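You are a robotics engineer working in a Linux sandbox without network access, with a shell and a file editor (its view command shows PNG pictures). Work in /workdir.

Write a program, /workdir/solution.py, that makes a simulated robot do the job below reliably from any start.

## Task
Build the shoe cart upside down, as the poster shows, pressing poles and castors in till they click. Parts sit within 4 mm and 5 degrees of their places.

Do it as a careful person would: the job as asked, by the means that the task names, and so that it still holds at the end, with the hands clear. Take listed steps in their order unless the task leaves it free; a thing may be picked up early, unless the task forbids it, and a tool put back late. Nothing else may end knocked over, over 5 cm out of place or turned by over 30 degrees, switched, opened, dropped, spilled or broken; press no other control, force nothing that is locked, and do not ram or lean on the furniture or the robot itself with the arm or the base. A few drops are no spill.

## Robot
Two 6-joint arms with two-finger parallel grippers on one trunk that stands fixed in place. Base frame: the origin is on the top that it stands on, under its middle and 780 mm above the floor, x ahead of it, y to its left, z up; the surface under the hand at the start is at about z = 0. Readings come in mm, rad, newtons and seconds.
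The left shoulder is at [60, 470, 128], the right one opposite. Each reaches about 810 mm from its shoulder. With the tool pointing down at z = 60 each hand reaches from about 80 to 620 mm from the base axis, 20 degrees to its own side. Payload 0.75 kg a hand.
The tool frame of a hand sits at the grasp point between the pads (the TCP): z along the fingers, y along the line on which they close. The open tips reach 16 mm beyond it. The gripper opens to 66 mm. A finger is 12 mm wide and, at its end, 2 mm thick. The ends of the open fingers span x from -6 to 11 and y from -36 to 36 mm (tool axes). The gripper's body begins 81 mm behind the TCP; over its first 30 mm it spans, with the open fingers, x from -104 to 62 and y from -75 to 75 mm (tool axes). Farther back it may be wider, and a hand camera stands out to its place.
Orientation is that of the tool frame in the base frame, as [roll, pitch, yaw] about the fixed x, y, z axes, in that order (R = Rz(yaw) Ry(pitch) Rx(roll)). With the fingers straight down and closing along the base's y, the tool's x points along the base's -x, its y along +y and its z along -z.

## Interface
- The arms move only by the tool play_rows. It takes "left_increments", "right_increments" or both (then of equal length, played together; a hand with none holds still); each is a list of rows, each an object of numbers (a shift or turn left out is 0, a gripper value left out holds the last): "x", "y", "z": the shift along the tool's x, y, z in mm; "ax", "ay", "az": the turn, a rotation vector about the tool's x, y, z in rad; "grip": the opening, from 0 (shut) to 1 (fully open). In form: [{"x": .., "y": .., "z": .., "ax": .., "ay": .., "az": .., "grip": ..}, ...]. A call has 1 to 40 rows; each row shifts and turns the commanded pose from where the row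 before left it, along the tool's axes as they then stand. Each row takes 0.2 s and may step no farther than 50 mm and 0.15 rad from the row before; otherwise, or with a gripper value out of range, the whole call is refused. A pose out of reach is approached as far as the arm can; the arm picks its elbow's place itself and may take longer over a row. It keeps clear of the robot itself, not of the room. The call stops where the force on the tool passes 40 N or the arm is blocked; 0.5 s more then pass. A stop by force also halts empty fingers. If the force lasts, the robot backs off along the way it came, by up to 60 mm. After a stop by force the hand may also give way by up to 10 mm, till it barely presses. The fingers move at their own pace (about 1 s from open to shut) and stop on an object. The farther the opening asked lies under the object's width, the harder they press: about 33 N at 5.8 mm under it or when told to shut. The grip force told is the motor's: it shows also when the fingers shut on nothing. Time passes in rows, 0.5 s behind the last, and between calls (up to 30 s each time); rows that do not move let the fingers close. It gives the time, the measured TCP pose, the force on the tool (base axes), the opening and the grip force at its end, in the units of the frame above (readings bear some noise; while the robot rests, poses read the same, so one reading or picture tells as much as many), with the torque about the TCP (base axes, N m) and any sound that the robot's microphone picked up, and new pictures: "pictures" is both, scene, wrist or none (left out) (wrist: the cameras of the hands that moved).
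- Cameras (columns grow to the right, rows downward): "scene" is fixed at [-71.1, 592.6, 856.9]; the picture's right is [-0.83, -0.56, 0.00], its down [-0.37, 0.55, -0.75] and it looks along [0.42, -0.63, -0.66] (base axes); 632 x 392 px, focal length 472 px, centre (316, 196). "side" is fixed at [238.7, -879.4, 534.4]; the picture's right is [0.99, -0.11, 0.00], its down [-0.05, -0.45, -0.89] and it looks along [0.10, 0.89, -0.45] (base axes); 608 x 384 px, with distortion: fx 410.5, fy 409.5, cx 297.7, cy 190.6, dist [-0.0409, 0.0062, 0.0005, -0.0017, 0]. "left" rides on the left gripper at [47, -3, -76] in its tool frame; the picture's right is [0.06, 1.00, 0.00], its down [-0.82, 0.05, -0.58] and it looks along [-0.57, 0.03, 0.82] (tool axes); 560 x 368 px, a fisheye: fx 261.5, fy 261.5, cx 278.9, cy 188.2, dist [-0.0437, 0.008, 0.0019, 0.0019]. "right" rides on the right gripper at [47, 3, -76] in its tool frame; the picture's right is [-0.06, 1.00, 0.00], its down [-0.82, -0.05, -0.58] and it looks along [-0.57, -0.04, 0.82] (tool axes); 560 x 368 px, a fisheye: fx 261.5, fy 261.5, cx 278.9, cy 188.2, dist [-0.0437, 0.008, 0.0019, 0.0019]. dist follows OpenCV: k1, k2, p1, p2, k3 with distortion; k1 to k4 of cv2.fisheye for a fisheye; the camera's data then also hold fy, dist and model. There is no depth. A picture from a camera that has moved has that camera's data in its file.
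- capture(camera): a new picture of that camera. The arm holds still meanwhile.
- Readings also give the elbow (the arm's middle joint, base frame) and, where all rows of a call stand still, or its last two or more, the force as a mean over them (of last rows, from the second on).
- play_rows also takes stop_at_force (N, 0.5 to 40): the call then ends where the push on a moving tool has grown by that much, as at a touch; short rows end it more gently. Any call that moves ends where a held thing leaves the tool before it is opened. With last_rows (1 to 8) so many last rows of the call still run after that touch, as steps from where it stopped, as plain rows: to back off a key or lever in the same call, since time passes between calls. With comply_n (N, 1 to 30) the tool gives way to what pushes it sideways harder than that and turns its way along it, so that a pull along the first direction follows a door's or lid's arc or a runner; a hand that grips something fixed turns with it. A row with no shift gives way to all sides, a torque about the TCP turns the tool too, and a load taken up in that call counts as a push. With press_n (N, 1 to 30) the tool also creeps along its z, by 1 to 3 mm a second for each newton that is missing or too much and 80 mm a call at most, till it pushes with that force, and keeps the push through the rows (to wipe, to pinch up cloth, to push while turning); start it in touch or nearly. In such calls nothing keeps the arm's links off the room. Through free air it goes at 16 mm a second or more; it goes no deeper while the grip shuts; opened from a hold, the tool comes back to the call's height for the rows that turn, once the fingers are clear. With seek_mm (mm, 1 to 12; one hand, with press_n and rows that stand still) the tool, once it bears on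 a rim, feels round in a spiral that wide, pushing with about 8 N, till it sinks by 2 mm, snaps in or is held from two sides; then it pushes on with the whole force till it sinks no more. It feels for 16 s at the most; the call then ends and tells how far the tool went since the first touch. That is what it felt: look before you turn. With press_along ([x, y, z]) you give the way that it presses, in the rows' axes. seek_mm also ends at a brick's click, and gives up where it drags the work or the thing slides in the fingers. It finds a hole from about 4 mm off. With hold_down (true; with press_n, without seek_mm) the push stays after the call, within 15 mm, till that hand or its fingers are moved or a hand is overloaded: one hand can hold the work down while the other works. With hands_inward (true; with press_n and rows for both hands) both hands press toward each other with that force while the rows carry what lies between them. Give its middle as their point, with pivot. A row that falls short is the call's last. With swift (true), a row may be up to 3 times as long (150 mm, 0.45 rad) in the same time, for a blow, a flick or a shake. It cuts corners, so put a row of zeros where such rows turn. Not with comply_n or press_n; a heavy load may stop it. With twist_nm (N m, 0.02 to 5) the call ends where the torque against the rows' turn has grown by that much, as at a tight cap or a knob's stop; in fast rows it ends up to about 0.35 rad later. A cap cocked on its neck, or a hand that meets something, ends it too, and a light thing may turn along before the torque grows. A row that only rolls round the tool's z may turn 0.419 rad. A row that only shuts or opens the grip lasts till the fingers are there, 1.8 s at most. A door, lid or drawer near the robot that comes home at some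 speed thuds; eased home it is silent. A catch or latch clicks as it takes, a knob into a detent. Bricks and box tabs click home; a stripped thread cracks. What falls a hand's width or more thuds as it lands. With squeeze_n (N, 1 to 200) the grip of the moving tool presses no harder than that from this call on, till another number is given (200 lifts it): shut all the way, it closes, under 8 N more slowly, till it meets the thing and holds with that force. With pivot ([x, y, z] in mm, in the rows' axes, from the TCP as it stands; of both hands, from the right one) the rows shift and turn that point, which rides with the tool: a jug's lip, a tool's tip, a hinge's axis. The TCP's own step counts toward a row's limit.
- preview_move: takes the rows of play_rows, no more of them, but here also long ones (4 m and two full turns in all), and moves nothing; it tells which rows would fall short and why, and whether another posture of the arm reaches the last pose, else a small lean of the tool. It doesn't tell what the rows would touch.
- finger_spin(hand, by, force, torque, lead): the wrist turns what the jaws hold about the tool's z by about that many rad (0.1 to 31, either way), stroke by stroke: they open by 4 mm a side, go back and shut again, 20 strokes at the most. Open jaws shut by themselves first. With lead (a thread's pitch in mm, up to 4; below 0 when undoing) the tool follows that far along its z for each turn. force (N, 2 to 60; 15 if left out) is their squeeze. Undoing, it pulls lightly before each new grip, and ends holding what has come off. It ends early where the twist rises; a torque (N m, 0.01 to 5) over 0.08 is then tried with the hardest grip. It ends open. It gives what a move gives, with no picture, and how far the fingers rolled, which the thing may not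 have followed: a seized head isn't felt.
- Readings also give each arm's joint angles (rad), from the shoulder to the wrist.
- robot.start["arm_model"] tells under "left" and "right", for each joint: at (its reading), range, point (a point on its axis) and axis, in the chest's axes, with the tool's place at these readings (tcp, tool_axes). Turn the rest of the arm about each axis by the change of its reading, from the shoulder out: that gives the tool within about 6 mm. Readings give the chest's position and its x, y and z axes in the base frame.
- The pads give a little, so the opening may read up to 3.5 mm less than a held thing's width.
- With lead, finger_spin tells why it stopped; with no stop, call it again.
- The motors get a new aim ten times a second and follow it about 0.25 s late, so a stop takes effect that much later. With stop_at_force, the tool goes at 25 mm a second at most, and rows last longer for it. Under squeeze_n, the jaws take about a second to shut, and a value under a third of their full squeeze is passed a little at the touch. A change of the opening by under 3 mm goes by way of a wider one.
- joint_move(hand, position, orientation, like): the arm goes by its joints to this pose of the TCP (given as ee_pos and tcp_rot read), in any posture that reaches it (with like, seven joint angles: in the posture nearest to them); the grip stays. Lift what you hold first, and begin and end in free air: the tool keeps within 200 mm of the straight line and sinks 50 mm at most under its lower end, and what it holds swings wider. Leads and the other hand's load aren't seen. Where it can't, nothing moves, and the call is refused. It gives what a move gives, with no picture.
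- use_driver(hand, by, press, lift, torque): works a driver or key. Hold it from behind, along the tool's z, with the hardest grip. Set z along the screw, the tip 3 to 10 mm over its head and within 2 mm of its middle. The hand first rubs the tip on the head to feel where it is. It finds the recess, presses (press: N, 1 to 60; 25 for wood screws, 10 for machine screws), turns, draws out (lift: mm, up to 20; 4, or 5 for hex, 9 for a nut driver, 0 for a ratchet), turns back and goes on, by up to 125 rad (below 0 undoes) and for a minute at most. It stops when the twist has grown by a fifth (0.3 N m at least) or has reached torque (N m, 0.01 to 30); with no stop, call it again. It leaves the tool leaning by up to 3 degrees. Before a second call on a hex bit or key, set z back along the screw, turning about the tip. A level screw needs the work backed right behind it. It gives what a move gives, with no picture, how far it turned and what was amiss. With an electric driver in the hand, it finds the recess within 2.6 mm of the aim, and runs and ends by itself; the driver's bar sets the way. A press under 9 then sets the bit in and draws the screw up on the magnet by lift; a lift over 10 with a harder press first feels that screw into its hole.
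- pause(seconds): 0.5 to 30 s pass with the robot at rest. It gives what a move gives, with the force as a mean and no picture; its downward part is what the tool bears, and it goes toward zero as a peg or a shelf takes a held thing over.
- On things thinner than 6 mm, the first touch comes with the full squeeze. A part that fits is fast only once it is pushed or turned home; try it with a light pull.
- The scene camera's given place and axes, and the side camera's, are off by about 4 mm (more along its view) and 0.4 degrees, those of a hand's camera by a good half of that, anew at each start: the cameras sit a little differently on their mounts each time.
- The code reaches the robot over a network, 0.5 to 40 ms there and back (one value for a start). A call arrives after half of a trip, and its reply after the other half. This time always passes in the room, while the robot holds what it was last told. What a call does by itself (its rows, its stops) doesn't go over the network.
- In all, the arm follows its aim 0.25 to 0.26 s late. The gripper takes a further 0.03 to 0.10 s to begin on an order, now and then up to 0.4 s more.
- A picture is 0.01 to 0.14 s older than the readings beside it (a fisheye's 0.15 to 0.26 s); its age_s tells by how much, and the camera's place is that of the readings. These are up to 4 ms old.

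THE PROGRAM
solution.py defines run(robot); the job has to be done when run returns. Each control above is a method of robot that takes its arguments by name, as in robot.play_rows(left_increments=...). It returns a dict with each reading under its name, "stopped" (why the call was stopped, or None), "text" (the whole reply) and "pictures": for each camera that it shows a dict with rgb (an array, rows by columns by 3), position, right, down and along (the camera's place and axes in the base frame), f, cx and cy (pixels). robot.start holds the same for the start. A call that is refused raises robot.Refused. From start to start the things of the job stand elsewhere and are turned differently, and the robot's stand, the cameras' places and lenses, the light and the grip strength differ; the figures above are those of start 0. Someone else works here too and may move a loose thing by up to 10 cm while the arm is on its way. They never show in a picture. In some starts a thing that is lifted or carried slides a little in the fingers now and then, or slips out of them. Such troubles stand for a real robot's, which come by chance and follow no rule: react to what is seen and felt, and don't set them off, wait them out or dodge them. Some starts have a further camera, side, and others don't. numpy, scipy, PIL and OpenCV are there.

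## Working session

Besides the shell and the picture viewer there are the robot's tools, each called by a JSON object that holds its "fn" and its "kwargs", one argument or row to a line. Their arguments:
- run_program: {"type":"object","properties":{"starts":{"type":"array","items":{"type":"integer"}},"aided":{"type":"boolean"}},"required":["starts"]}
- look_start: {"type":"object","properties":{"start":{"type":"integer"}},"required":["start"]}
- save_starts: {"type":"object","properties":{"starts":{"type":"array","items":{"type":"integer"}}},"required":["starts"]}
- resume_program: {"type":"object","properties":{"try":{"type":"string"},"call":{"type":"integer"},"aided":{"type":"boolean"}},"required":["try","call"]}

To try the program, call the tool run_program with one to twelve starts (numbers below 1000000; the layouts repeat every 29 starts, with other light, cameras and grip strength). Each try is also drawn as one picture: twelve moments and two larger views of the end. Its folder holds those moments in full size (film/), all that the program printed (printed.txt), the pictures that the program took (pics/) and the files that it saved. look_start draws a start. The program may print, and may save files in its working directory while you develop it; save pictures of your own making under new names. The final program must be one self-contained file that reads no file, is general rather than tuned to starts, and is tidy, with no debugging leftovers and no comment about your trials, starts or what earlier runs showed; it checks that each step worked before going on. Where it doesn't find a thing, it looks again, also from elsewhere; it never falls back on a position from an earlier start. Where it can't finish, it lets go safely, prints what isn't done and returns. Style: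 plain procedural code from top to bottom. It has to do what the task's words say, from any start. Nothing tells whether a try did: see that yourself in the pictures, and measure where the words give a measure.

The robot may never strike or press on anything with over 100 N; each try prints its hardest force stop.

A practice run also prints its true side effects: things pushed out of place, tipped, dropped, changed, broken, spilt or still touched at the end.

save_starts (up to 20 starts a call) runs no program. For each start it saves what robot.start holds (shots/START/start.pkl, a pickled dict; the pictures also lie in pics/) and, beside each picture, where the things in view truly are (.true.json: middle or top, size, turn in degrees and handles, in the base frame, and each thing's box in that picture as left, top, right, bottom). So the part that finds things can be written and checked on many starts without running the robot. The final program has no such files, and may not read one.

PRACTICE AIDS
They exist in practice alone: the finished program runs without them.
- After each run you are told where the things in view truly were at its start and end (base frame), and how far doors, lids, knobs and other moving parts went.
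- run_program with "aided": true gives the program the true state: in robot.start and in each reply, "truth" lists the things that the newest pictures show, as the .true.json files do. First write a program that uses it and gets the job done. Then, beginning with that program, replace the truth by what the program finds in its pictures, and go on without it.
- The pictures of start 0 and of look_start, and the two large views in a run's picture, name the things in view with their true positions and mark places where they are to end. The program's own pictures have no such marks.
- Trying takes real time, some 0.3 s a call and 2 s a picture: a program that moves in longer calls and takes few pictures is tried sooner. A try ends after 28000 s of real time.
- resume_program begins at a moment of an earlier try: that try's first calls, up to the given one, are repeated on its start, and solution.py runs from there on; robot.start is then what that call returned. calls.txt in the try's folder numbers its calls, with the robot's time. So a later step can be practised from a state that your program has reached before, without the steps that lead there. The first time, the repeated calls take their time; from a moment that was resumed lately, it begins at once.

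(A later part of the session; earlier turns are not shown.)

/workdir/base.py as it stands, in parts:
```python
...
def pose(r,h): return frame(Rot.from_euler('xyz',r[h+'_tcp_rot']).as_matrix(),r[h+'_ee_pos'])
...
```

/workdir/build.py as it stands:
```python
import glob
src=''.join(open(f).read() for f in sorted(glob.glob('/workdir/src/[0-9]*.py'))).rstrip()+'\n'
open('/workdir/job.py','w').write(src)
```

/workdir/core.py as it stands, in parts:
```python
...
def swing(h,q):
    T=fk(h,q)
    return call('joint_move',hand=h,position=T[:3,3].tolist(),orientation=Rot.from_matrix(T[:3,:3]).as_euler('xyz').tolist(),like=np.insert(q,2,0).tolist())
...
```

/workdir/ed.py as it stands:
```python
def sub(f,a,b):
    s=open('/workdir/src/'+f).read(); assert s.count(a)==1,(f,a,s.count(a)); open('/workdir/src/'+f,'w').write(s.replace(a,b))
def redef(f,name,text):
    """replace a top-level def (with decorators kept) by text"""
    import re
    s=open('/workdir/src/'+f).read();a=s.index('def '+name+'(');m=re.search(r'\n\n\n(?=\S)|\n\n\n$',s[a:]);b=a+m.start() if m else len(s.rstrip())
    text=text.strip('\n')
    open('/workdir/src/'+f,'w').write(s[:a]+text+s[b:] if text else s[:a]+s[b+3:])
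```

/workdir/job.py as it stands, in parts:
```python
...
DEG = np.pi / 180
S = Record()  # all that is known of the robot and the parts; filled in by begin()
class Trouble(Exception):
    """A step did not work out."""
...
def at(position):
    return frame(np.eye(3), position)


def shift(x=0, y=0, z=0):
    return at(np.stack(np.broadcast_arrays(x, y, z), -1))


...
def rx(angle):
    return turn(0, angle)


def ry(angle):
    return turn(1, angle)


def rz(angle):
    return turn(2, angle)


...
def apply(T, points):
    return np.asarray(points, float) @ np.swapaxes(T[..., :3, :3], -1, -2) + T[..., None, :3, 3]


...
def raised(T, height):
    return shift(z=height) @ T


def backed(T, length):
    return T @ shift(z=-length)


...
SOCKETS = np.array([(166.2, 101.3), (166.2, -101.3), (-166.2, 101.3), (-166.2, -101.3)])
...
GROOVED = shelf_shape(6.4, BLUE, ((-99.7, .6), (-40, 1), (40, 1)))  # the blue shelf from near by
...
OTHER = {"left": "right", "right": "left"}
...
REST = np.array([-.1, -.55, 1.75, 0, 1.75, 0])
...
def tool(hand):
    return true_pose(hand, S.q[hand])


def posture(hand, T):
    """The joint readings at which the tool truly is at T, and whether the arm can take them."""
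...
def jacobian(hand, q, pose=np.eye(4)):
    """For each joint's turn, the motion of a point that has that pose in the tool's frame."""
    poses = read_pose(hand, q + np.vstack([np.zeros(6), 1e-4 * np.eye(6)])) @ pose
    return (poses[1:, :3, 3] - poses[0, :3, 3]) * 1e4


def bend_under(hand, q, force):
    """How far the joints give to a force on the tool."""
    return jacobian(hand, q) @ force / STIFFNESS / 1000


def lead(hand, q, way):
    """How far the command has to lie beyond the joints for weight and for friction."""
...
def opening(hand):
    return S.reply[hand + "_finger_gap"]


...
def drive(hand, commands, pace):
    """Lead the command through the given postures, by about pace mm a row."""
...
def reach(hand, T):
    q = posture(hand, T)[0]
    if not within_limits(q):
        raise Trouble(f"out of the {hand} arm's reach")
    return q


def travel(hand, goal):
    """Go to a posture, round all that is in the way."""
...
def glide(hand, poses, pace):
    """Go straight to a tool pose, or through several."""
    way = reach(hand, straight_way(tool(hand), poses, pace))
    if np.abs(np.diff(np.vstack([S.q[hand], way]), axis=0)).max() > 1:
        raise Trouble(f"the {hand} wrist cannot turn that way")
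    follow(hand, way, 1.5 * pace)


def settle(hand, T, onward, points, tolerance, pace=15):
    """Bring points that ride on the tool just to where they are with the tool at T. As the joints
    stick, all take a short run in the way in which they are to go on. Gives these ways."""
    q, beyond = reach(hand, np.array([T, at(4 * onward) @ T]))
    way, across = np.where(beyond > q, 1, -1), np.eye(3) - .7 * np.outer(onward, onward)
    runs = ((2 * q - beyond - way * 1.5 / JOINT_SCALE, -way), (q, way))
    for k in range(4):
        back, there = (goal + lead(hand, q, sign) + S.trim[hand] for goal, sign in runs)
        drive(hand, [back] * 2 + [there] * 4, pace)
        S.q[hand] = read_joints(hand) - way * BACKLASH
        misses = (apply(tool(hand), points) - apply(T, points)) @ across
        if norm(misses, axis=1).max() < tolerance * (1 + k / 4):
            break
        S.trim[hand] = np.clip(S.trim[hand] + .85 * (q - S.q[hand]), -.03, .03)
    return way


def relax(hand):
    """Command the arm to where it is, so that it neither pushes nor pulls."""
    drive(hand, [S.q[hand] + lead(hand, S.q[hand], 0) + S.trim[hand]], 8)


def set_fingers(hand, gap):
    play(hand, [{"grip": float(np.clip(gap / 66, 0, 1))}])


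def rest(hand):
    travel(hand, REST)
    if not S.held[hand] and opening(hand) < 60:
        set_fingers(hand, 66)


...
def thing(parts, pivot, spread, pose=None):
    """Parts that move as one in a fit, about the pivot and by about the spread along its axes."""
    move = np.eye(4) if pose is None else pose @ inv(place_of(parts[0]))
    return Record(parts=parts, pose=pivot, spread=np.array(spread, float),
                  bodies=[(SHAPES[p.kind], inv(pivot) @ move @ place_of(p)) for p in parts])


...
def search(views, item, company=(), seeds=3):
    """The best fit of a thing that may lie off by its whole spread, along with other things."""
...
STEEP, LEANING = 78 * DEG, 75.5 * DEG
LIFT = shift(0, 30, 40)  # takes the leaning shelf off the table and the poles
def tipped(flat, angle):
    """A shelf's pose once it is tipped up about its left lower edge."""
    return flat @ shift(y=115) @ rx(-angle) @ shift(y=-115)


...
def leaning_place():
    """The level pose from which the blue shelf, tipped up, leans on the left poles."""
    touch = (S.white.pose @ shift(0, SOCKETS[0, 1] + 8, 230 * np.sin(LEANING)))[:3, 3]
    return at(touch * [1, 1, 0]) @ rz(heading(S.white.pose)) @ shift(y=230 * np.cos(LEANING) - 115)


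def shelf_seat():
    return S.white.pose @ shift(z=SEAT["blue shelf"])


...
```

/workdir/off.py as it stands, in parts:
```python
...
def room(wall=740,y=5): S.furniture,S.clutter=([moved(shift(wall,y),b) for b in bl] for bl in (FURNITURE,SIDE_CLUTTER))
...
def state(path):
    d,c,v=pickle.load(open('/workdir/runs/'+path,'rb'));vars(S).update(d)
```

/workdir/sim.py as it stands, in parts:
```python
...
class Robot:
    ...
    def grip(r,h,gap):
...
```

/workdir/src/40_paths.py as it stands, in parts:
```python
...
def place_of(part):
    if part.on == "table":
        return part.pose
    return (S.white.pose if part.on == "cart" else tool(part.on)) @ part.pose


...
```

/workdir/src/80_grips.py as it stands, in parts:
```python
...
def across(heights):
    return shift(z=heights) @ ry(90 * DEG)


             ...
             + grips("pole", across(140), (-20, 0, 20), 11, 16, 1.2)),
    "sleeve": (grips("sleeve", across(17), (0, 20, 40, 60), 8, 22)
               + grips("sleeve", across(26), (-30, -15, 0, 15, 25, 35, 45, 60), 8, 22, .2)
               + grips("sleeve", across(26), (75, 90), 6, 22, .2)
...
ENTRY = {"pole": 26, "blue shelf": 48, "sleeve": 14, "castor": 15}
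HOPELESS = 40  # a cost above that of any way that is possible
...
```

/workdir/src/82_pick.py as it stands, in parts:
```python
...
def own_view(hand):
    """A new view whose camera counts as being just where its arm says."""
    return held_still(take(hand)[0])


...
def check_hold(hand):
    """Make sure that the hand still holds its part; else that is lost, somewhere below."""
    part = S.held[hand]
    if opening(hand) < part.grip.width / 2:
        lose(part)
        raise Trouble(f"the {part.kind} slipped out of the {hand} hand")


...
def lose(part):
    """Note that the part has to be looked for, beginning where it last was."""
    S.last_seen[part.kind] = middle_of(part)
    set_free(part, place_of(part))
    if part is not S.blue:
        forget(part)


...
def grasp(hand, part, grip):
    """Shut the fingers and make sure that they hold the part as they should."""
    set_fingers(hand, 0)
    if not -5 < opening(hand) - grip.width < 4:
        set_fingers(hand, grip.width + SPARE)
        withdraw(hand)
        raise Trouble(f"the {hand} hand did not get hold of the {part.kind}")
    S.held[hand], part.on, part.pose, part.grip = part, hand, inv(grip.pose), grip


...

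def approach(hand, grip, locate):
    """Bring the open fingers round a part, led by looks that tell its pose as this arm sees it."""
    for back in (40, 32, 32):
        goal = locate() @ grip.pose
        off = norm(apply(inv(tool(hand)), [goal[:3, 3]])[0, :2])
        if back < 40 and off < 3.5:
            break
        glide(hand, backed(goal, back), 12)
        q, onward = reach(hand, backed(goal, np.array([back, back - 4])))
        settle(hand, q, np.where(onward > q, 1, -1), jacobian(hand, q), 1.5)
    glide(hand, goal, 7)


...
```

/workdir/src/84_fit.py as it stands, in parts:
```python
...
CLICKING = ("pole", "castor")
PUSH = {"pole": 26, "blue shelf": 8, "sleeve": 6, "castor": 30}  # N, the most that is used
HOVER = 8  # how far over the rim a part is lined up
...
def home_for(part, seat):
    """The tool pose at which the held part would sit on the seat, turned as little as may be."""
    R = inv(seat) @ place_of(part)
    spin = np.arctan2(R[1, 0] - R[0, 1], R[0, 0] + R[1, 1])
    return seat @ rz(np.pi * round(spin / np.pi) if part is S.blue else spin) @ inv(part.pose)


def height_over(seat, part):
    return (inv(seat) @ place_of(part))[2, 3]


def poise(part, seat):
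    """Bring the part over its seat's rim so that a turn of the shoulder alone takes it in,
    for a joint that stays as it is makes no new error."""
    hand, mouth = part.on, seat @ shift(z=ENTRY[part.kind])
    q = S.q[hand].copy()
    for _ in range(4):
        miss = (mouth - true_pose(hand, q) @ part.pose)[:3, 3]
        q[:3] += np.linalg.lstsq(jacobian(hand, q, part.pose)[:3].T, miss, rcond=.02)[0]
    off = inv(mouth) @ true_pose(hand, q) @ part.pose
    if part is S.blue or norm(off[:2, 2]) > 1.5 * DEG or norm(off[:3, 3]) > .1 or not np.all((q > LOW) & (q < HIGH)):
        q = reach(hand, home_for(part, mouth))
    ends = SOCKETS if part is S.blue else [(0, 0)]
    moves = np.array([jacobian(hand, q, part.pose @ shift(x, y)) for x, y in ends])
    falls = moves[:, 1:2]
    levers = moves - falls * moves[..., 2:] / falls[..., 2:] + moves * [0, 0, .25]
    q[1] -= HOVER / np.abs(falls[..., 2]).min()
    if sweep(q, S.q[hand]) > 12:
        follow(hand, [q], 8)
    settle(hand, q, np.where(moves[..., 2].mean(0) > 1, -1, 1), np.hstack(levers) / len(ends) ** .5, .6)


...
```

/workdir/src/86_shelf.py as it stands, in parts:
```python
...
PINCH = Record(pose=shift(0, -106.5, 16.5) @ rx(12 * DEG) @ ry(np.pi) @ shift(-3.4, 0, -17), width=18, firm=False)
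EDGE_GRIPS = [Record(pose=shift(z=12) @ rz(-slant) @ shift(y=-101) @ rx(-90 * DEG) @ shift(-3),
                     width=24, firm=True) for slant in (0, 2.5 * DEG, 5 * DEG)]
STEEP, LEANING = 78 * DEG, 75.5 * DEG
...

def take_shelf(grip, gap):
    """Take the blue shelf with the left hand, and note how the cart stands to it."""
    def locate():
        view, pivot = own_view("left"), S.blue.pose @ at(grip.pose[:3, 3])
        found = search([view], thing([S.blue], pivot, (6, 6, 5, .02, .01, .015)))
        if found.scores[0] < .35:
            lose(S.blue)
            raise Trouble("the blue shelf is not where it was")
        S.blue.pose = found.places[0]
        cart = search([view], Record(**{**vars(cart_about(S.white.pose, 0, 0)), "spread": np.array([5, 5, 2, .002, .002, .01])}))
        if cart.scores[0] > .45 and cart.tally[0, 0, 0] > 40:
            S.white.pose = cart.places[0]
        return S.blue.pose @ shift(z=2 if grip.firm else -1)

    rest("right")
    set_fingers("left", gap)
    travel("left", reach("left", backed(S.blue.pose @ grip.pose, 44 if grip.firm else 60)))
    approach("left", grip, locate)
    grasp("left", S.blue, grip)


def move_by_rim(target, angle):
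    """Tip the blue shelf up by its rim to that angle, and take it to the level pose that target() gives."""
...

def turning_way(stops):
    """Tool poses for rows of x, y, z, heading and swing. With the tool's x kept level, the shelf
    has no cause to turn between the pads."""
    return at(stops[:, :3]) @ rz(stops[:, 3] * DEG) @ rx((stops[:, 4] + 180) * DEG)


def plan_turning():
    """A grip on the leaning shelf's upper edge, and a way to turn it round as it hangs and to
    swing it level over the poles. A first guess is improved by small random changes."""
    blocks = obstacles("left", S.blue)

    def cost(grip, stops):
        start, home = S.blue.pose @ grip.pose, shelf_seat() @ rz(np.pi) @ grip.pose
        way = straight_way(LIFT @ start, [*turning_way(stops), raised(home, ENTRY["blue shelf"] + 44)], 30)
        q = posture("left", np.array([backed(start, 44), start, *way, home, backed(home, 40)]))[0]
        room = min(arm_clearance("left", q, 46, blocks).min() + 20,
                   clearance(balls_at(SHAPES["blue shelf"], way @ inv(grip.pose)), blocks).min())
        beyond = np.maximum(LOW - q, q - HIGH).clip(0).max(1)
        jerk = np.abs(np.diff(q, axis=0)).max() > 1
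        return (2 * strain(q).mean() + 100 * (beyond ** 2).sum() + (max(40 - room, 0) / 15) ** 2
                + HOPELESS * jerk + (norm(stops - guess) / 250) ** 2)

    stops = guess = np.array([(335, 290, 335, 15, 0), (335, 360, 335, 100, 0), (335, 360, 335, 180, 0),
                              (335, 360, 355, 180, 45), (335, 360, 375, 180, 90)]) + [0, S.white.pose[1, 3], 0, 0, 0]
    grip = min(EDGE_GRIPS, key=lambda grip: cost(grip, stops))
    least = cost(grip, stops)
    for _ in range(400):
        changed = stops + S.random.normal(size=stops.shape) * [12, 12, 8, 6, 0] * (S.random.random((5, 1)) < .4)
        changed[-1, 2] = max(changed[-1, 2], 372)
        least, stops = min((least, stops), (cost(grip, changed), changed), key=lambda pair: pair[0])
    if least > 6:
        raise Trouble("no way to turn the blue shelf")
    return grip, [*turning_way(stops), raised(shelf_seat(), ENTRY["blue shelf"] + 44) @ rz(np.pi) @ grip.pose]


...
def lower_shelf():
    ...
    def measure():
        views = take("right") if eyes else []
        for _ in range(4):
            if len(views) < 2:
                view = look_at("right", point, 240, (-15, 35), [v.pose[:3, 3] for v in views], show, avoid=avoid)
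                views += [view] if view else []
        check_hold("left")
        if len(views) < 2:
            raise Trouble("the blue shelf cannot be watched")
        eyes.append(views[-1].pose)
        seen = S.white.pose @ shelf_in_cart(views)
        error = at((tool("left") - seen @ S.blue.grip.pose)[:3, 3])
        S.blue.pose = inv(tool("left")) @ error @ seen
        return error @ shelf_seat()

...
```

```bash
cd /workdir; cat > t65.py <<'E'
from off import *
state('027_start6/state_460.pkl');room(743,0)
for h in OTHER: S.q[h]=REST.copy()
for x,y in ((345,5),(385,5),(400,0),(410,-6),(400,110)):
  S.white.pose=shift(x,y);S.blue.pose=tipped(leaning_place(),LEANING)
  for slant in (-5,0,5,10,15,20):
    G=shift(z=12) @ rz(-slant*DEG) @ shift(y=-101) @ rx(-90 * DEG) @ shift(-3)
    start=S.blue.pose@G;home=shelf_seat()@rz(np.pi)@G
    q,ok=posture('left',np.array([backed(start,44),start,LIFT@start,raised(home,92),home,backed(home,40)]))
    print(x,y,slant,'q2',q[:3,2],'q4',q[:3,4],'| q2',q[3:,2],'q3',q[3:,3],'q4',q[3:,4])
E
python t65.py
```

```text
345 5 -5 q2 [0.41 0.87 0.86] q4 [2.31 2.03 2.11] | q2 [1.93 2.13 2.21] q3 [1.72 1.93 1.86] q4 [0.98 1.06 1.16]
345 5 0 q2 [0.68 0.99 0.98] q4 [2.15 1.94 2.02] | q2 [1.85 2.05 2.12] q3 [1.68 1.84 1.78] q4 [1.11 1.17 1.26]
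345 5 5 q2 [0.85 1.1  1.09] q4 [2.03 1.85 1.93] | q2 [1.76 1.96 2.01] q3 [1.65 1.76 1.71] q4 [1.23 1.27 1.36]
345 5 10 q2 [1.  1.2 1.2] q4 [1.93 1.77 1.85] | q2 [1.66 1.86 1.9 ] q3 [1.62 1.7  1.65] q4 [1.33 1.36 1.45]
345 5 15 q2 [1.12 1.3  1.3 ] q4 [1.85 1.7  1.77] | q2 [1.55 1.75 1.77] q3 [1.59 1.64 1.6 ] q4 [1.43 1.45 1.54]
345 5 20 q2 [1.24 1.39 1.39] q4 [1.78 1.63 1.71] | q2 [1.43 1.63 1.64] q3 [1.58 1.6  1.56] q4 [1.53 1.53 1.62]
385 5 -5 q2 [0.19 0.59 0.57] q4 [2.4  2.14 2.23] | q2 [1.81 2.01 2.08] q3 [1.7  1.88 1.82] q4 [1.04 1.1  1.2 ]
385 5 0 q2 [0.19 0.79 0.77] q4 [2.36 2.01 2.09] | q2 [1.72 1.92 1.98] q3 [1.66 1.79 1.74] q4 [1.16 1.2  1.3 ]
385 5 5 q2 [0.63 0.94 0.93] q4 [2.11 1.9  1.97] | q2 [1.62 1.82 1.86] q3 [1.63 1.72 1.68] q4 [1.27 1.3  1.39]
385 5 10 q2 [0.84 1.07 1.06] q4 [1.97 1.8  1.87] | q2 [1.5  1.7  1.74] q3 [1.6  1.67 1.63] q4 [1.37 1.39 1.48]
385 5 15 q2 [1.   1.19 1.18] q4 [1.86 1.71 1.78] | q2 [1.38 1.58 1.6 ] q3 [1.58 1.62 1.59] q4 [1.47 1.48 1.56]
385 5 20 q2 [1.14 1.3  1.3 ] q4 [1.77 1.62 1.7 ] | q2 [1.23 1.45 1.45] q3 [1.57 1.58 1.55] q4 [1.56 1.56 1.65]
400 0 -5 q2 [0.19 0.19 0.19] q4 [2.39 2.33 2.4 ] | q2 [1.75 1.95 2.02] q3 [1.69 1.87 1.81] q4 [1.05 1.11 1.2 ]
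400 0 0 q2 [0.19 0.63 0.62] q4 [2.35 2.07 2.15] | q2 [1.65 1.85 1.92] q3 [1.65 1.78 1.74] q4 [1.16 1.21 1.3 ]
400 0 5 q2 [0.4  0.83 0.82] q4 [2.2  1.94 2.01] | q2 [1.55 1.75 1.8 ] q3 [1.62 1.71 1.67] q4 [1.27 1.3  1.39]
400 0 10 q2 [0.72 0.98 0.97] q4 [2.01 1.82 1.89] | q2 [1.43 1.63 1.67] q3 [1.59 1.66 1.62] q4 [1.38 1.39 1.48]
400 0 15 q2 [0.91 1.11 1.11] q4 [1.89 1.72 1.79] | q2 [1.29 1.5  1.52] q3 [1.58 1.61 1.58] q4 [1.47 1.48 1.56]
400 0 20 q2 [1.07 1.23 1.23] q4 [1.78 1.64 1.7 ] | q2 [1.13 1.36 1.36] q3 [1.57 1.58 1.56] q4 [1.57 1.57 1.65]
410 -6 -5 q2 [0.19 0.19 0.19] q4 [2.38 2.32 2.39] | q2 [1.7  1.9  1.98] q3 [1.69 1.86 1.81] q4 [1.04 1.1  1.19]
410 -6 0 q2 [0.19 0.45 0.43] q4 [2.34 2.15 2.23] | q2 [1.61 1.8  1.87] q3 [1.65 1.78 1.74] q4 [1.16 1.2  1.29]
410 -6 5 q2 [0.19 0.72 0.71] q4 [2.29 1.98 2.05] | q2 [1.5  1.7  1.75] q3 [1.61 1.71 1.67] q4 [1.27 1.3  1.38]
410 -6 10 q2 [0.59 0.89 0.89] q4 [2.06 1.85 1.92] | q2 [1.37 1.58 1.61] q3 [1.59 1.66 1.62] q4 [1.37 1.39 1.47]
410 -6 15 q2 [0.83 1.04 1.04] q4 [1.91 1.74 1.81] | q2 [1.23 1.44 1.46] q3 [1.57 1.61 1.58] q4 [1.47 1.48 1.56]
410 -6 20 q2 [1.   1.17 1.17] q4 [1.8  1.65 1.71] | q2 [1.06 1.29 1.29] q3 [1.57 1.58 1.56] q4 [1.56 1.56 1.64]
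400 110 -5 q2 [0.86 1.13 1.07] q4 [2.09 1.91 2.  ] | q2 [1.88 2.08 2.11] q3 [1.62 1.7  1.64] q4 [1.35 1.38 1.48]
400 110 0 q2 [1.03 1.24 1.19] q4 [1.97 1.81 1.9 ] | q2 [1.79 1.99 2.  ] q3 [1.6  1.65 1.59] q4 [1.45 1.47 1.57]
400 110 5 q2 [1.17 1.35 1.31] q4 [1.87 1.71 1.81] | q2 [1.68 1.88 1.88] q3 [1.58 1.6  1.55] q4 [1.54 1.55 1.64]
400 110 10 q2 [1.3  1.46 1.42] q4 [1.77 1.62 1.72] | q2 [1.57 1.77 1.76] q3 [1.56 1.56 1.52] q4 [1.63 1.63 1.72]
400 110 15 q2 [1.42 1.56 1.52] q4 [1.68 1.54 1.63] | q2 [1.45 1.65 1.62] q3 [1.55 1.53 1.49] q4 [1.71 1.7  1.79]
400 110 20 q2 [1.54 1.66 1.62] q4 [1.6  1.46 1.55] | q2 [1.31 1.52 1.48] q3 [1.55 1.5  1.48] q4 [1.79 1.78 1.86]
```

```bash
cd /workdir; sed -n '/> fit_next sleeve/,$p' runs/027_start25/out.txt | grep -v "locate\|poise\|sight\|arrived\|CHECK" | cut -c1-200 | head -50; echo; sed -n '/> fit_next sleeve/,$p' runs/027_start21/out.txt | grep -v "locate\|poise\|sight\|arrived\|CHECK" | cut -c1-200 | head -60
```

```text
[504 1881s] > fit_next sleeve [0, 1, 2, 3]
[504 1884s]  > pick sleeve@[ 438. -164.   25.] right w22 [-0.  0. 32.] z[ 0.  0. -1.]
[526 1942s]   < grasp right 21.9 | true [440.0, -164.0, 25.0] y156 t2 mine [ 436.9 -165.3   26.1]
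[529 1952s]   < look_in_hand v98 0.59 [-2.6 -0.4  5.  -0.6 -7.4 -0.5] gap 21.9
[529 1952s]  < pick gap 21.9
[529 1952s]  > hand_over sleeve right inf
[529 1952s]  ! hand_over no way to hand the sleeve over
[529 1952s] ! fit_next no way to hand the sleeve over
trying again: no way to hand the sleeve over
[530 1957s] > fit_next sleeve [0, 1, 2, 3]
[530 1958s]  > hand_over sleeve right inf
[530 1958s]  ! hand_over no way to hand the sleeve over
[530 1958s] ! fit_next no way to hand the sleeve over
trying again: no way to hand the sleeve over
[531 1963s] > fit_next sleeve [0, 1, 2, 3]
[531 1963s]  > put_down sleeve
[535 1998s]  < put_down [ 115.1 -143.6   22.6] [ 0.7 -0.   0.7]
[535 1998s]  > survey ['sleeve'] [ 115.1 -143.6   22.6]
[538 2013s]   > inspect sleeve [ 117.8 -146.1   14.6]
[544 2033s]   < inspect v101 [  97.8 -145.6   12.6] 0.97 1.0
[544 2033s]  < survey v101 ['white shelf@[393.  51.  18.]', 'blue shelf@[394.  51. 286.]', 'pole@[556. -56. 162.]', 'pole@[563. 147. 162.]', 'pole@[230. 157. 163.]', 'pole@[224. -46. 163.]', 'rack@[ 3
[544 2035s]  > pick sleeve@[153. -92.  15.] left w22 [-7.  0. 29.] z[ 0.9  0.  -0.4]
[559 2083s]   < grasp left 22.0 | true [152.0, -90.0, 11.0] y103 t90 mine [146.6 -91.8  14.4]
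[562 2093s]   < look_in_hand v104 0.52 [-1.5  0.   1.   0.  -0.5  0. ] gap 22.0
[562 2093s]  < pick gap 22.0
[562 2093s]  > insert sleeve left 0 w22 [-7. -0. 28.] z[ 0.9  0.  -0.4]
[596 2224s]   < press height -0.12 [ 1.3 -0.8] F [-0.8 -0.3 -0.6] 11.0/1 9.0/1 8.3/2 4.3/4 -0.1/2 0.6/-1
[600 2232s]   < is_seen v111 True 0.85 | true [562.0, 150.0, 319.0] y-119 t0 mine [561.7 149.3 319.1]
[600 2232s]  < insert white [392.2  52.1   0.6] -1.37 | true [394.0, 51.0, 17.0] y-1 t0 mine [392.2  52.1  17.6]
[600 2232s] < fit_next None
[600 2232s] > fit_next sleeve [1, 2, 3]
[600 2233s]  > pick sleeve@[ 387. -173.   31.] right w22 [-7.  0. 29.] z[ 0.9  0.  -0.4]
[615 2277s]   < grasp right 21.7 | true [389.0, -169.0, 25.0] y-151 t0 mine [ 384.3 -170.9   26.2]
[618 2286s]   < look_in_hand v114 0.67 [-0.3 -0.1  0.2  0.1 -0.2 -0.1] gap 21.7
[618 2286s]  < pick gap 21.7
[618 2286s]  > insert sleeve right 1 w22 [-7. -0. 30.] z[ 0.9 -0.  -0.4]
[650 2411s]   < press height -0.05 [-2.1  1.5] F [-0.1  0.6  0.9] 9.6/4 7.9/-3 4.9/-1 2.2/3 -0.0/3 0.6/1
[654 2419s]   < is_seen v119 True 0.87 | true [559.0, -53.0, 319.0] y-106 t0 mine [556.5 -54.5 319.1]
[654 2419s]  < insert white [392.1  51.3   0.6] -1.53 | true [394.0, 51.0, 17.0] y-1 t0 mine [392.2  51.3  17.6]
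[654 2419s] < fit_next None
[654 2419s] > fit_next sleeve [2, 3]
[654 2420s]  > pick sleeve@[ 115. -145.   13.] right w22 [-8.  0. 17.] z[1. 0. 0.]
[664 2453s]   < grasp right 21.8 | true [119.0, -142.0, 11.0] y92 t90 mine [ 116.3 -143.1   14.4]
[667 2461s]   < look_in_hand v122 0.52 [-1.7 -0.3 -0.7 -0.2  1.3 -0.6] gap 21.8
[667 2461s]  < pick gap 21.8
[667 2461s]  > insert sleeve right 2 w22 [-9.  0. 15.] z[ 1. -0.  0.]
[694 2568s]   < press height -0.59 [-0.5  0.4] F [-1.6  2.8 -1.9] 9.9/1 5.9/2 1.7/2 -0.6/4 -0.9/-2
[698 2576s]   < is_seen v127 True 0.85 | true [230.0, 155.0, 319.0] y-119 t0 mine [228.3 155.  320.1]
[698 2576s]  < insert white [391.3  50.3   0.6] -1.22 | true [394.0, 51.0, 17.0] y-1 t0 mine [391.4  50.3  17.6]
[698 2576s] < fit_next None

[516 2002s] > fit_next sleeve [0, 1, 2, 3]
[516 2004s]  > pick sleeve@[133. 328.  13.] left w22 [-8.  0. 17.] z[1. 0. 0.]
[530 2053s]   < grasp left 21.7 | true [127.0, 326.0, 11.0] y160 t90 mine [133.6 324.6  14.4]
[533 2063s]   < look_in_hand v95 0.52 [-2.  -0.  -1.8 -0.4  0.1  0. ] gap 21.7
[533 2063s]  < pick gap 21.7
[533 2063s]  > insert sleeve left 0 w22 [-10.   0.  15.] z[ 1. -0.  0.]
[558 2171s]   < press height 0.44 [-0.8 -1.9] F [-1.9  0.7 -0.6] 10.3/1 8.4/3 8.2/4 0.4/4 -1.3/-1
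[562 2181s]   < is_seen v100 True 0.85 | true [570.0, 201.0, 319.0] y-30 t180 mine [573.5 192.  318.9]
[562 2181s]  < insert white [396.1 110.4   0.3] -6.32 | true [396.0, 114.0, 17.0] y-5 t0 mine [396.1 110.3  17.3]
[562 2181s] < fit_next None
[562 2181s] > fit_next sleeve [1, 2, 3]
[562 2182s]  > pick sleeve@[ 202. -123.   30.] right w22 [-7.  0. 29.] z[ 0.9  0.  -0.4]
[577 2227s]   < grasp right 20.6 | true [202.0, -123.0, 25.0] y-34 t0 mine [ 201.4 -121.1   22.6]
[580 2236s]   < look_in_hand v103 0.67 [ 0.6  0.3  4.7 -0.6  1.5  1.5] gap 20.5
[580 2236s]  < pick gap 20.5
[580 2236s]  > insert sleeve right 1 w22 [-3.  0. 27.] z[ 0.9  0.  -0.4]
[651 2578s]   < press height 18.57 [-5.4 -3.5] F [4.3 5.  2.4] 17.1/2 16.0/1 18.5/-2 18.6/1 18.6/2
[721 2931s]   < press height 12.36 [-9.9 -1.6] F [ 7.   7.4 10. ] 17.8/1 11.2/4 11.9/9 12.4/2 12.1/10
[725 2941s]  ! insert out of the right arm's reach
[725 2941s] ! fit_next out of the right arm's reach
trying again: out of the right arm's reach
[726 2946s] > fit_next sleeve [1, 2, 3]
[726 2947s]  > hand_over sleeve right 11.19
[731 2986s]   < look_in_hand v122 0.6 [-2.5  0.1  6.1  0.4  6.1  1.7] gap 20.5
[745 3041s]   < grasp left 21.7 | true [415.0, -51.0, 343.0] y119 t127 mine [418.  -50.6 346.8]
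[750 3055s]   < look_in_hand v125 0.61 [-3.7 -0.1  1.2 -0.7  2.6  0.8] gap 21.7
[750 3055s]  > hand_over sleeve left 14.18
[756 3083s]   < look_in_hand v126 0.58 [-3.4 -0.1  0.8 -0.5  1.8  0.8] gap 21.7
[768 3127s]   < grasp right 21.5 | true [344.0, -61.0, 432.0] y175 t104 mine [350.5 -65.3 430.2]
[773 3140s]   < look_in_hand v129 0.5 [-3.2  0.3  2.2  0.6 -0.4  0.1] gap 21.5
[773 3140s]  > hand_over sleeve right 10.41
[779 3176s]   < look_in_hand v130 0.51 [-1.8  0.5  0.6  1.7 -2.2  1.4] gap 21.5
[793 3234s]   < grasp left 21.7 | true [265.0, -55.0, 329.0] y-45 t135 mine [271.5 -50.4 338.1]
[798 3250s]   < look_in_hand v133 0.58 [-1.4 -0.1 -5.6 -0.2 -0.1  1.3] gap 21.7
[798 3250s]  > hand_over sleeve left 4.88
[804 3293s]   < look_in_hand v134 0.51 [-2.2 -0.  -4.7 -0.4  1.9  1. ] gap 21.7
[821 3356s]   < grasp right 21.8 | true [225.0, -62.0, 389.0] y36 t119 mine [222.4 -57.3 389.5]
[826 3372s]   < look_in_hand v138 0.58 [-1.6  0.3 -0.8  0.7 -1.9  0.6] gap 21.2
[826 3372s]  > insert sleeve right 1 w22 [-9. -0. 27.] z[ 1.   0.  -0.3]
```

```bash
cd /workdir; cat > e4.py <<'E'
from ed import *
sub('82_pick.py','''        glide(hand, backed(goal, back), 12)
        q, onward = reach(hand, backed(goal, np.array([back, back - 4])))
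        settle(hand, q, np.where(onward > q, 1, -1), jacobian(hand, q), 1.5)
    glide(hand, goal, 7)
''','''        settle(hand, backed(goal, back), goal[:3, 2], [(0, 0, 0)], 1.5)
    glide(hand, [goal, goal, goal], 7)
    return (inv(tool(hand)) @ goal)[2, 3]
''')
sub('82_pick.py','''led by looks that tell its pose as this arm sees it."""''','''led by looks that tell its pose as this arm sees it.
    Gives how far they have stayed short."""''')
sub('82_pick.py','''    approach(hand, grip, locate)
    part.inspected = False
''','''    if approach(hand, grip, locate) > 2:
        glide(hand, raised(tool(hand), 1), 7)  # the tips must not press on the table as they shut
    part.inspected = False
''')
sub('82_pick.py','part.grip.width / 2:','part.grip.width - 6:')
sub('82_pick.py','''    set_fingers(hand, 0)
    if not -5 < opening(hand) - grip.width < 4:
''','''    try:
        set_fingers(hand, 0)
    except Trouble:
        glide(hand, backed(tool(hand), 2), 7)
        set_fingers(hand, 0)
    if not -5 < opening(hand) - grip.width < 4:
''')
redef('84_fit.py','poise','''def poise(part, seat):
    """Bring the part just over its seat's rim. Gives the ways in which the joints are to go on."""
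    ends = np.c_[SOCKETS, np.zeros(4)] if part is S.blue else [(0, 0, 0)]
    hover = raised(home_for(part, seat), ENTRY[part.kind] + HOVER)
    return settle(part.on, hover, -seat[:3, 2], apply(part.pose, ends), *((1.5, 9) if part is S.blue else (.9,)))
''')
redef('84_fit.py','press','''def push_toward(hand, T, way, force):
    """Command the tool to T, and so far beyond that it pushes with the force if it is held there."""
    q = reach(hand, T)
    drive(hand, [q + lead(hand, q, way) + S.trim[hand] + bend_under(hand, q, force)] * 2, 4)


def press(part, seat, way):
    """Lead the part down onto its seat, pushing harder as it is held up, though only lightly
    while it is still on the rim. Gives how far it has stayed over the seat."""
    hand, entry, clicks, down = part.on, ENTRY[part.kind], S.clicks, -seat[:3, 2]
    give = down @ jacobian(hand, S.q[hand]).T @ bend_under(hand, S.q[hand], down)  # mm / N
    home, push, height = home_for(part, seat), 0, height_over(seat, part)
    for _ in range(30):
        inside = height < entry - 4
        step = np.clip(5 * give, 2.5, 9 if inside and height > 7 else 4)
        push_toward(hand, at(-down * (min(height, entry + 1) - step)) @ home, way, push * down)
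        last, height = height, height_over(seat, part)
        push += 4 * (last - height < 1)
        limit = PUSH[part.kind] if inside else min(PUSH[part.kind], 8)
        if S.clicks > clicks or push > limit or height < (-6 if part.kind in CLICKING else 1):
            break
    relax(hand)
    return height
''')
sub('84_fit.py','''        for _ in range(4):
            seat, before = measure(), place_of(part)
            poise(part, seat @ shift(*aside))
            if norm((place_of(part) - before)[:3, 3]) < 6:
                break
        try:
            height = press(part, seat @ shift(*aside))
''','''        for k in range(4):
            seat = measure()
            off = norm((inv(seat) @ place_of(part))[:2, 3])
            way = poise(part, seat @ shift(*aside))
            if k and off < 4.5:
                break
        try:
            height = press(part, seat @ shift(*aside), way)
''')
sub('86_shelf.py','''EDGE_GRIPS = [Record(pose=shift(z=12) @ rz(-slant) @ shift(y=-101) @ rx(-90 * DEG) @ shift(-3),
                     width=24, firm=True) for slant in (0, 2.5 * DEG, 5 * DEG)]''',
'''# An edge grip aims at the shelf's middle from a slant, and the hand leans from that aim.
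EDGE_GRIPS = [Record(pose=shift(z=12) @ rz(-slant) @ shift(y=-101) @ rx(-90 * DEG) @ ry(lean) @ shift(-3),
                     lean=lean, width=24, firm=True)
              for slant, lean in np.array([(0, 0), (2.5, 0), (5, 0), (5, 5), (5, 10), (5, 15)]) * DEG]''')
sub('86_shelf.py','''def turning_way(stops):
    """Tool poses for rows of x, y, z, heading and swing. With the tool's x kept level, the shelf
    has no cause to turn between the pads."""
    return at(stops[:, :3]) @ rz(stops[:, 3] * DEG) @ rx((stops[:, 4] + 180) * DEG)''','''def turning_way(grip, stops):
    """Tool poses for rows of x, y, z, heading and swing, at none of which the shelf's weight
    turns it between the pads."""
    return at(stops[:, :3]) @ rz(stops[:, 3] * DEG) @ rx((stops[:, 4] + 180) * DEG) @ ry(grip.lean)''')
sub('86_shelf.py','[*turning_way(stops), raised(home','[*turning_way(grip, stops), raised(home')
sub('86_shelf.py','return grip, [*turning_way(stops),','return grip, [*turning_way(grip, stops),')
sub('86_shelf.py','+ HOPELESS * jerk +','+ HOPELESS * jerk + 3 * grip.lean +')
redef('86_shelf.py','take_shelf','''def take_shelf(grip, gap):
    """Take the blue shelf with the left hand, and note how the cart stands to it."""
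    pivot = S.blue.pose @ at(grip.pose[:3, 3])
    shelf = thing([S.blue], pivot, (6, 6, 5, .02, .01, .015) if grip.firm else (5, 6, 3, .012, .008, .015))
    if not grip.firm:
        shelf.bodies = [(GROOVED, shelf.bodies[0][1])]

    def locate():
        view = own_view("left")
        found = search([view], shelf)
        if found.scores[0] < .35:
            lose(S.blue)
            raise Trouble("the blue shelf is not where it was")
        S.blue.pose = found.places[0]
        return S.blue.pose @ shift(z=2 if grip.firm else -2)

    rest("right")
    set_fingers("left", gap)
    travel("left", reach("left", backed(S.blue.pose @ grip.pose, 44 if grip.firm else 60)))
    approach("left", grip, locate)
    grasp("left", S.blue, grip)
''')
sub('80_grips.py','across(17), (0, 20, 40, 60), 8, 22)','across(17), (0, 20, 40, 60), 10, 22)')
sub('80_grips.py','(-30, -15, 0, 15, 25, 35, 45, 60), 8, 22, .2)','(-30, -15, 0, 15, 25, 35, 45, 60), 9, 22, .2)')
E
python e4.py; cat > t65.py <<'E'
from off import *
state('027_start6/state_460.pkl');room(743,0)
for h in OTHER: S.q[h]=REST.copy()
print([g.pose[:3,2] for g in EDGE_GRIPS])
for x,y in ((335,5),(345,110),(385,5),(400,0),(410,-6),(400,110)):
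  S.white.pose=shift(x,y);S.blue.pose=tipped(leaning_place(),LEANING);room(743,y)
  try: g,w=plan_turning();print(x,y,g.pose[:3,3],g.lean/DEG,np.array(w)[:,:3,3].round().tolist())
  except Trouble as e: print(x,y,e)
E
python t65.py; for s in 3 4 10 12 21 25; do sed -n '/> fit_blue_shelf/,/< fit_blue_shelf/p' runs/027_start$s/out.txt | grep -A7 "take_shelf 46" | cut -c1-200; done
```

```text
[array([0., 1., 0.]), array([0.04, 1.  , 0.  ]), array([0.09, 1.  , 0.  ]), array([0.17, 0.98, 0.  ]), array([0.26, 0.97, 0.  ]), array([0.34, 0.94, 0.  ])]
335 5 [  -3. -101.   12.] 0.0 [[327.0, 296.0, 299.0], [327.0, 371.0, 304.0], [331.0, 349.0, 317.0], [330.0, 364.0, 362.0], [362.0, 364.0, 372.0], [338.0, 106.0, 372.0]]
345 110 [ -11.79 -100.35   12.  ] 0.0 [[331.0, 404.0, 308.0], [337.0, 473.0, 305.0], [346.0, 461.0, 304.0], [328.0, 471.0, 344.0], [345.0, 458.0, 375.0], [357.0, 210.0, 372.0]]
385 5 [ -11.79 -100.35   12.  ] 0.0 [[336.0, 306.0, 305.0], [335.0, 374.0, 303.0], [336.0, 359.0, 308.0], [334.0, 362.0, 347.0], [345.0, 377.0, 372.0], [397.0, 105.0, 372.0]]
400 0 [ -11.79 -100.35   12.  ] 0.0 [[331.0, 287.0, 301.0], [330.0, 370.0, 301.0], [329.0, 373.0, 319.0], [332.0, 359.0, 349.0], [326.0, 362.0, 387.0], [412.0, 100.0, 372.0]]
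410 -6 [ -11.76 -100.09   12.  ] 5.0 [[335.0, 287.0, 316.0], [335.0, 343.0, 296.0], [345.0, 349.0, 283.0], [332.0, 351.0, 354.0], [330.0, 366.0, 388.0], [422.0, 94.0, 372.0]]
400 110 [ -11.79 -100.35   12.  ] 0.0 [[324.0, 394.0, 312.0], [345.0, 459.0, 307.0], [343.0, 483.0, 313.0], [335.0, 470.0, 347.0], [350.0, 464.0, 377.0], [412.0, 210.0, 372.0]]
[415 1467s]  > take_shelf 46
[420 1491s]   locate v89 0.73 0.73 [-8.7 -5.  41.   0.   1.1  0.1]
[423 1497s]   locate v90 0.71 0.71 [-2.3  0.2 40.5 -1.2  0.   0.9]
[424 1500s]   arrived [ 0.1  0.8  0.   0.  -0.2 -0.1]
[425 1503s]   < grasp left 21.9 | true [382.0, 153.0, 116.0] y-2 t79 mine [384.7 155.3 116.6]
[425 1503s]  < take_shelf gap 21.9 | true [382.0, 153.0, 116.0] y-2 t79 mine [384.7 155.3 116.6]
[428 1557s]  > lower_shelf
[434 1585s]   < shelf_in_cart v92 [10.8  1.1 80.1 -3.   0.2  2.9] [0.55, 0.67] | true [387.0, -5.0, 370.0] y-180 t6 mine [389.8  -1.6 364. ]
[442 1549s]  > take_shelf 46
[447 1571s]   locate v73 0.79 0.79 [-10.9  -9.4  50.   -0.5  -0.6   0.2]
[454 1582s]   locate v74 0.77 0.77 [-5.1  1.7 39.7  1.2  1.4  0.3]
[459 1589s]   locate v75 0.77 0.76 [-0.4 -0.3 32.4  1.1 -0.2  1.1]
[460 1592s]   arrived [ 1.2  0.5  2.9  0.2  0.3 -0.1]
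[461 1594s]   < grasp left 20.9 | true [404.0, 275.0, 116.0] y-4 t76 mine [398.8 279.4 110.3]
[461 1594s]  < take_shelf gap 20.9 | true [404.0, 275.0, 116.0] y-4 t76 mine [398.8 279.4 110.3]
[464 1648s]  > lower_shelf
[374 1253s]  > take_shelf 46
[378 1270s]   locate v76 0.7 0.7 [-15.9  -4.4  45.1   0.6  -0.2   1.4]
[387 1287s]   locate v77 0.71 0.7 [-2.9 -0.9 41.1  0.5  1.1  0.8]
[388 1290s]   arrived [ 0.5 -2.1 -0.6  0.2  0.3 -0.1]
[389 1292s]   < grasp left 21.7 | true [324.0, 160.0, 116.0] y-2 t76 mine [319.5 164.1 117.9]
[389 1292s]  < take_shelf gap 21.7 | true [324.0, 160.0, 116.0] y-2 t76 mine [319.5 164.1 117.9]
[392 1341s]  > lower_shelf
[398 1379s]   < shelf_in_cart v79 [ 9.   0.2 83.9 -6.   1.6  1.2] [0.69, 0.7] | true [336.0, -3.0, 369.0] y-180 t6 mine [333.5   2.1 370. ]
[373 1480s]  > take_shelf 46
[378 1506s]   locate v72 0.7 0.69 [-7.3 -3.8 43.7 -1.   0.3 -0.1]
[381 1512s]   locate v73 0.68 0.65 [-2.1 -1.7 40.1 -0.1 -0.2  0.7]
[382 1516s]   arrived [ 0.7 -0.3 -2.8 -0.2  0.4  0.1]
[383 1518s]   < grasp left 22.7 | true [392.0, 174.0, 116.0] y-2 t78 mine [390.3 176.1 118.3]
[383 1518s]  < take_shelf gap 22.7 | true [392.0, 174.0, 116.0] y-2 t78 mine [390.3 176.1 118.3]
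[386 1578s]  > lower_shelf
[392 1609s]   < shelf_in_cart v75 [-1.   6.6 93.5 -1.3  1.1  0.7] [0.73, 0.73] | true [397.0, 14.0, 382.0] y179 t1 mine [393.8  21.  381.6]
[418 1644s]  > take_shelf 46
[423 1665s]   locate v82 0.76 0.75 [-10.6  -8.4  43.6   0.2  -0.2   0. ]
[428 1674s]   locate v83 0.75 0.74 [-11.8   2.9  40.7  -0.3   0.3   1.4]
[435 1685s]   locate v84 0.74 0.74 [ 4.2 -4.5 33.8  0.3 -0.1 -0.3]
[439 1693s]   arrived [ 0.5 -0.5  1.  -0.  -0.2  0.3]
[440 1695s]   < grasp left 21.2 | true [399.0, 266.0, 116.0] y-6 t79 mine [405.5 266.7 116.1]
[440 1695s]  < take_shelf gap 21.2 | true [399.0, 266.0, 116.0] y-6 t79 mine [405.5 266.7 116.1]
[443 1749s]  > lower_shelf
[453 1655s]  > take_shelf 46
[457 1676s]   locate v87 0.71 0.71 [-9.1 -6.7 43.2  0.1  0.5 -0.1]
[460 1681s]   locate v88 0.73 0.73 [-3.  -1.5 40.9  1.2 -0.1  0.9]
[461 1685s]   arrived [ 0.4  1.5 -0.1 -0.3  0.1  0.4]
[462 1687s]   < grasp left 20.9 | true [385.0, 209.0, 116.0] y-1 t77 mine [383.5 209.6 116.8]
[462 1687s]  < take_shelf gap 20.9 | true [385.0, 209.0, 116.0] y-1 t77 mine [383.5 209.6 116.8]
[465 1741s]  > lower_shelf
[471 1773s]   < shelf_in_cart v90 [ 2.1  2.4 90.4 -2.9  0.3  1.4] [0.64, 0.69] | true [393.0, 47.0, 375.0] y-180 t3 mine [391.7  47.3 375.9]
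```

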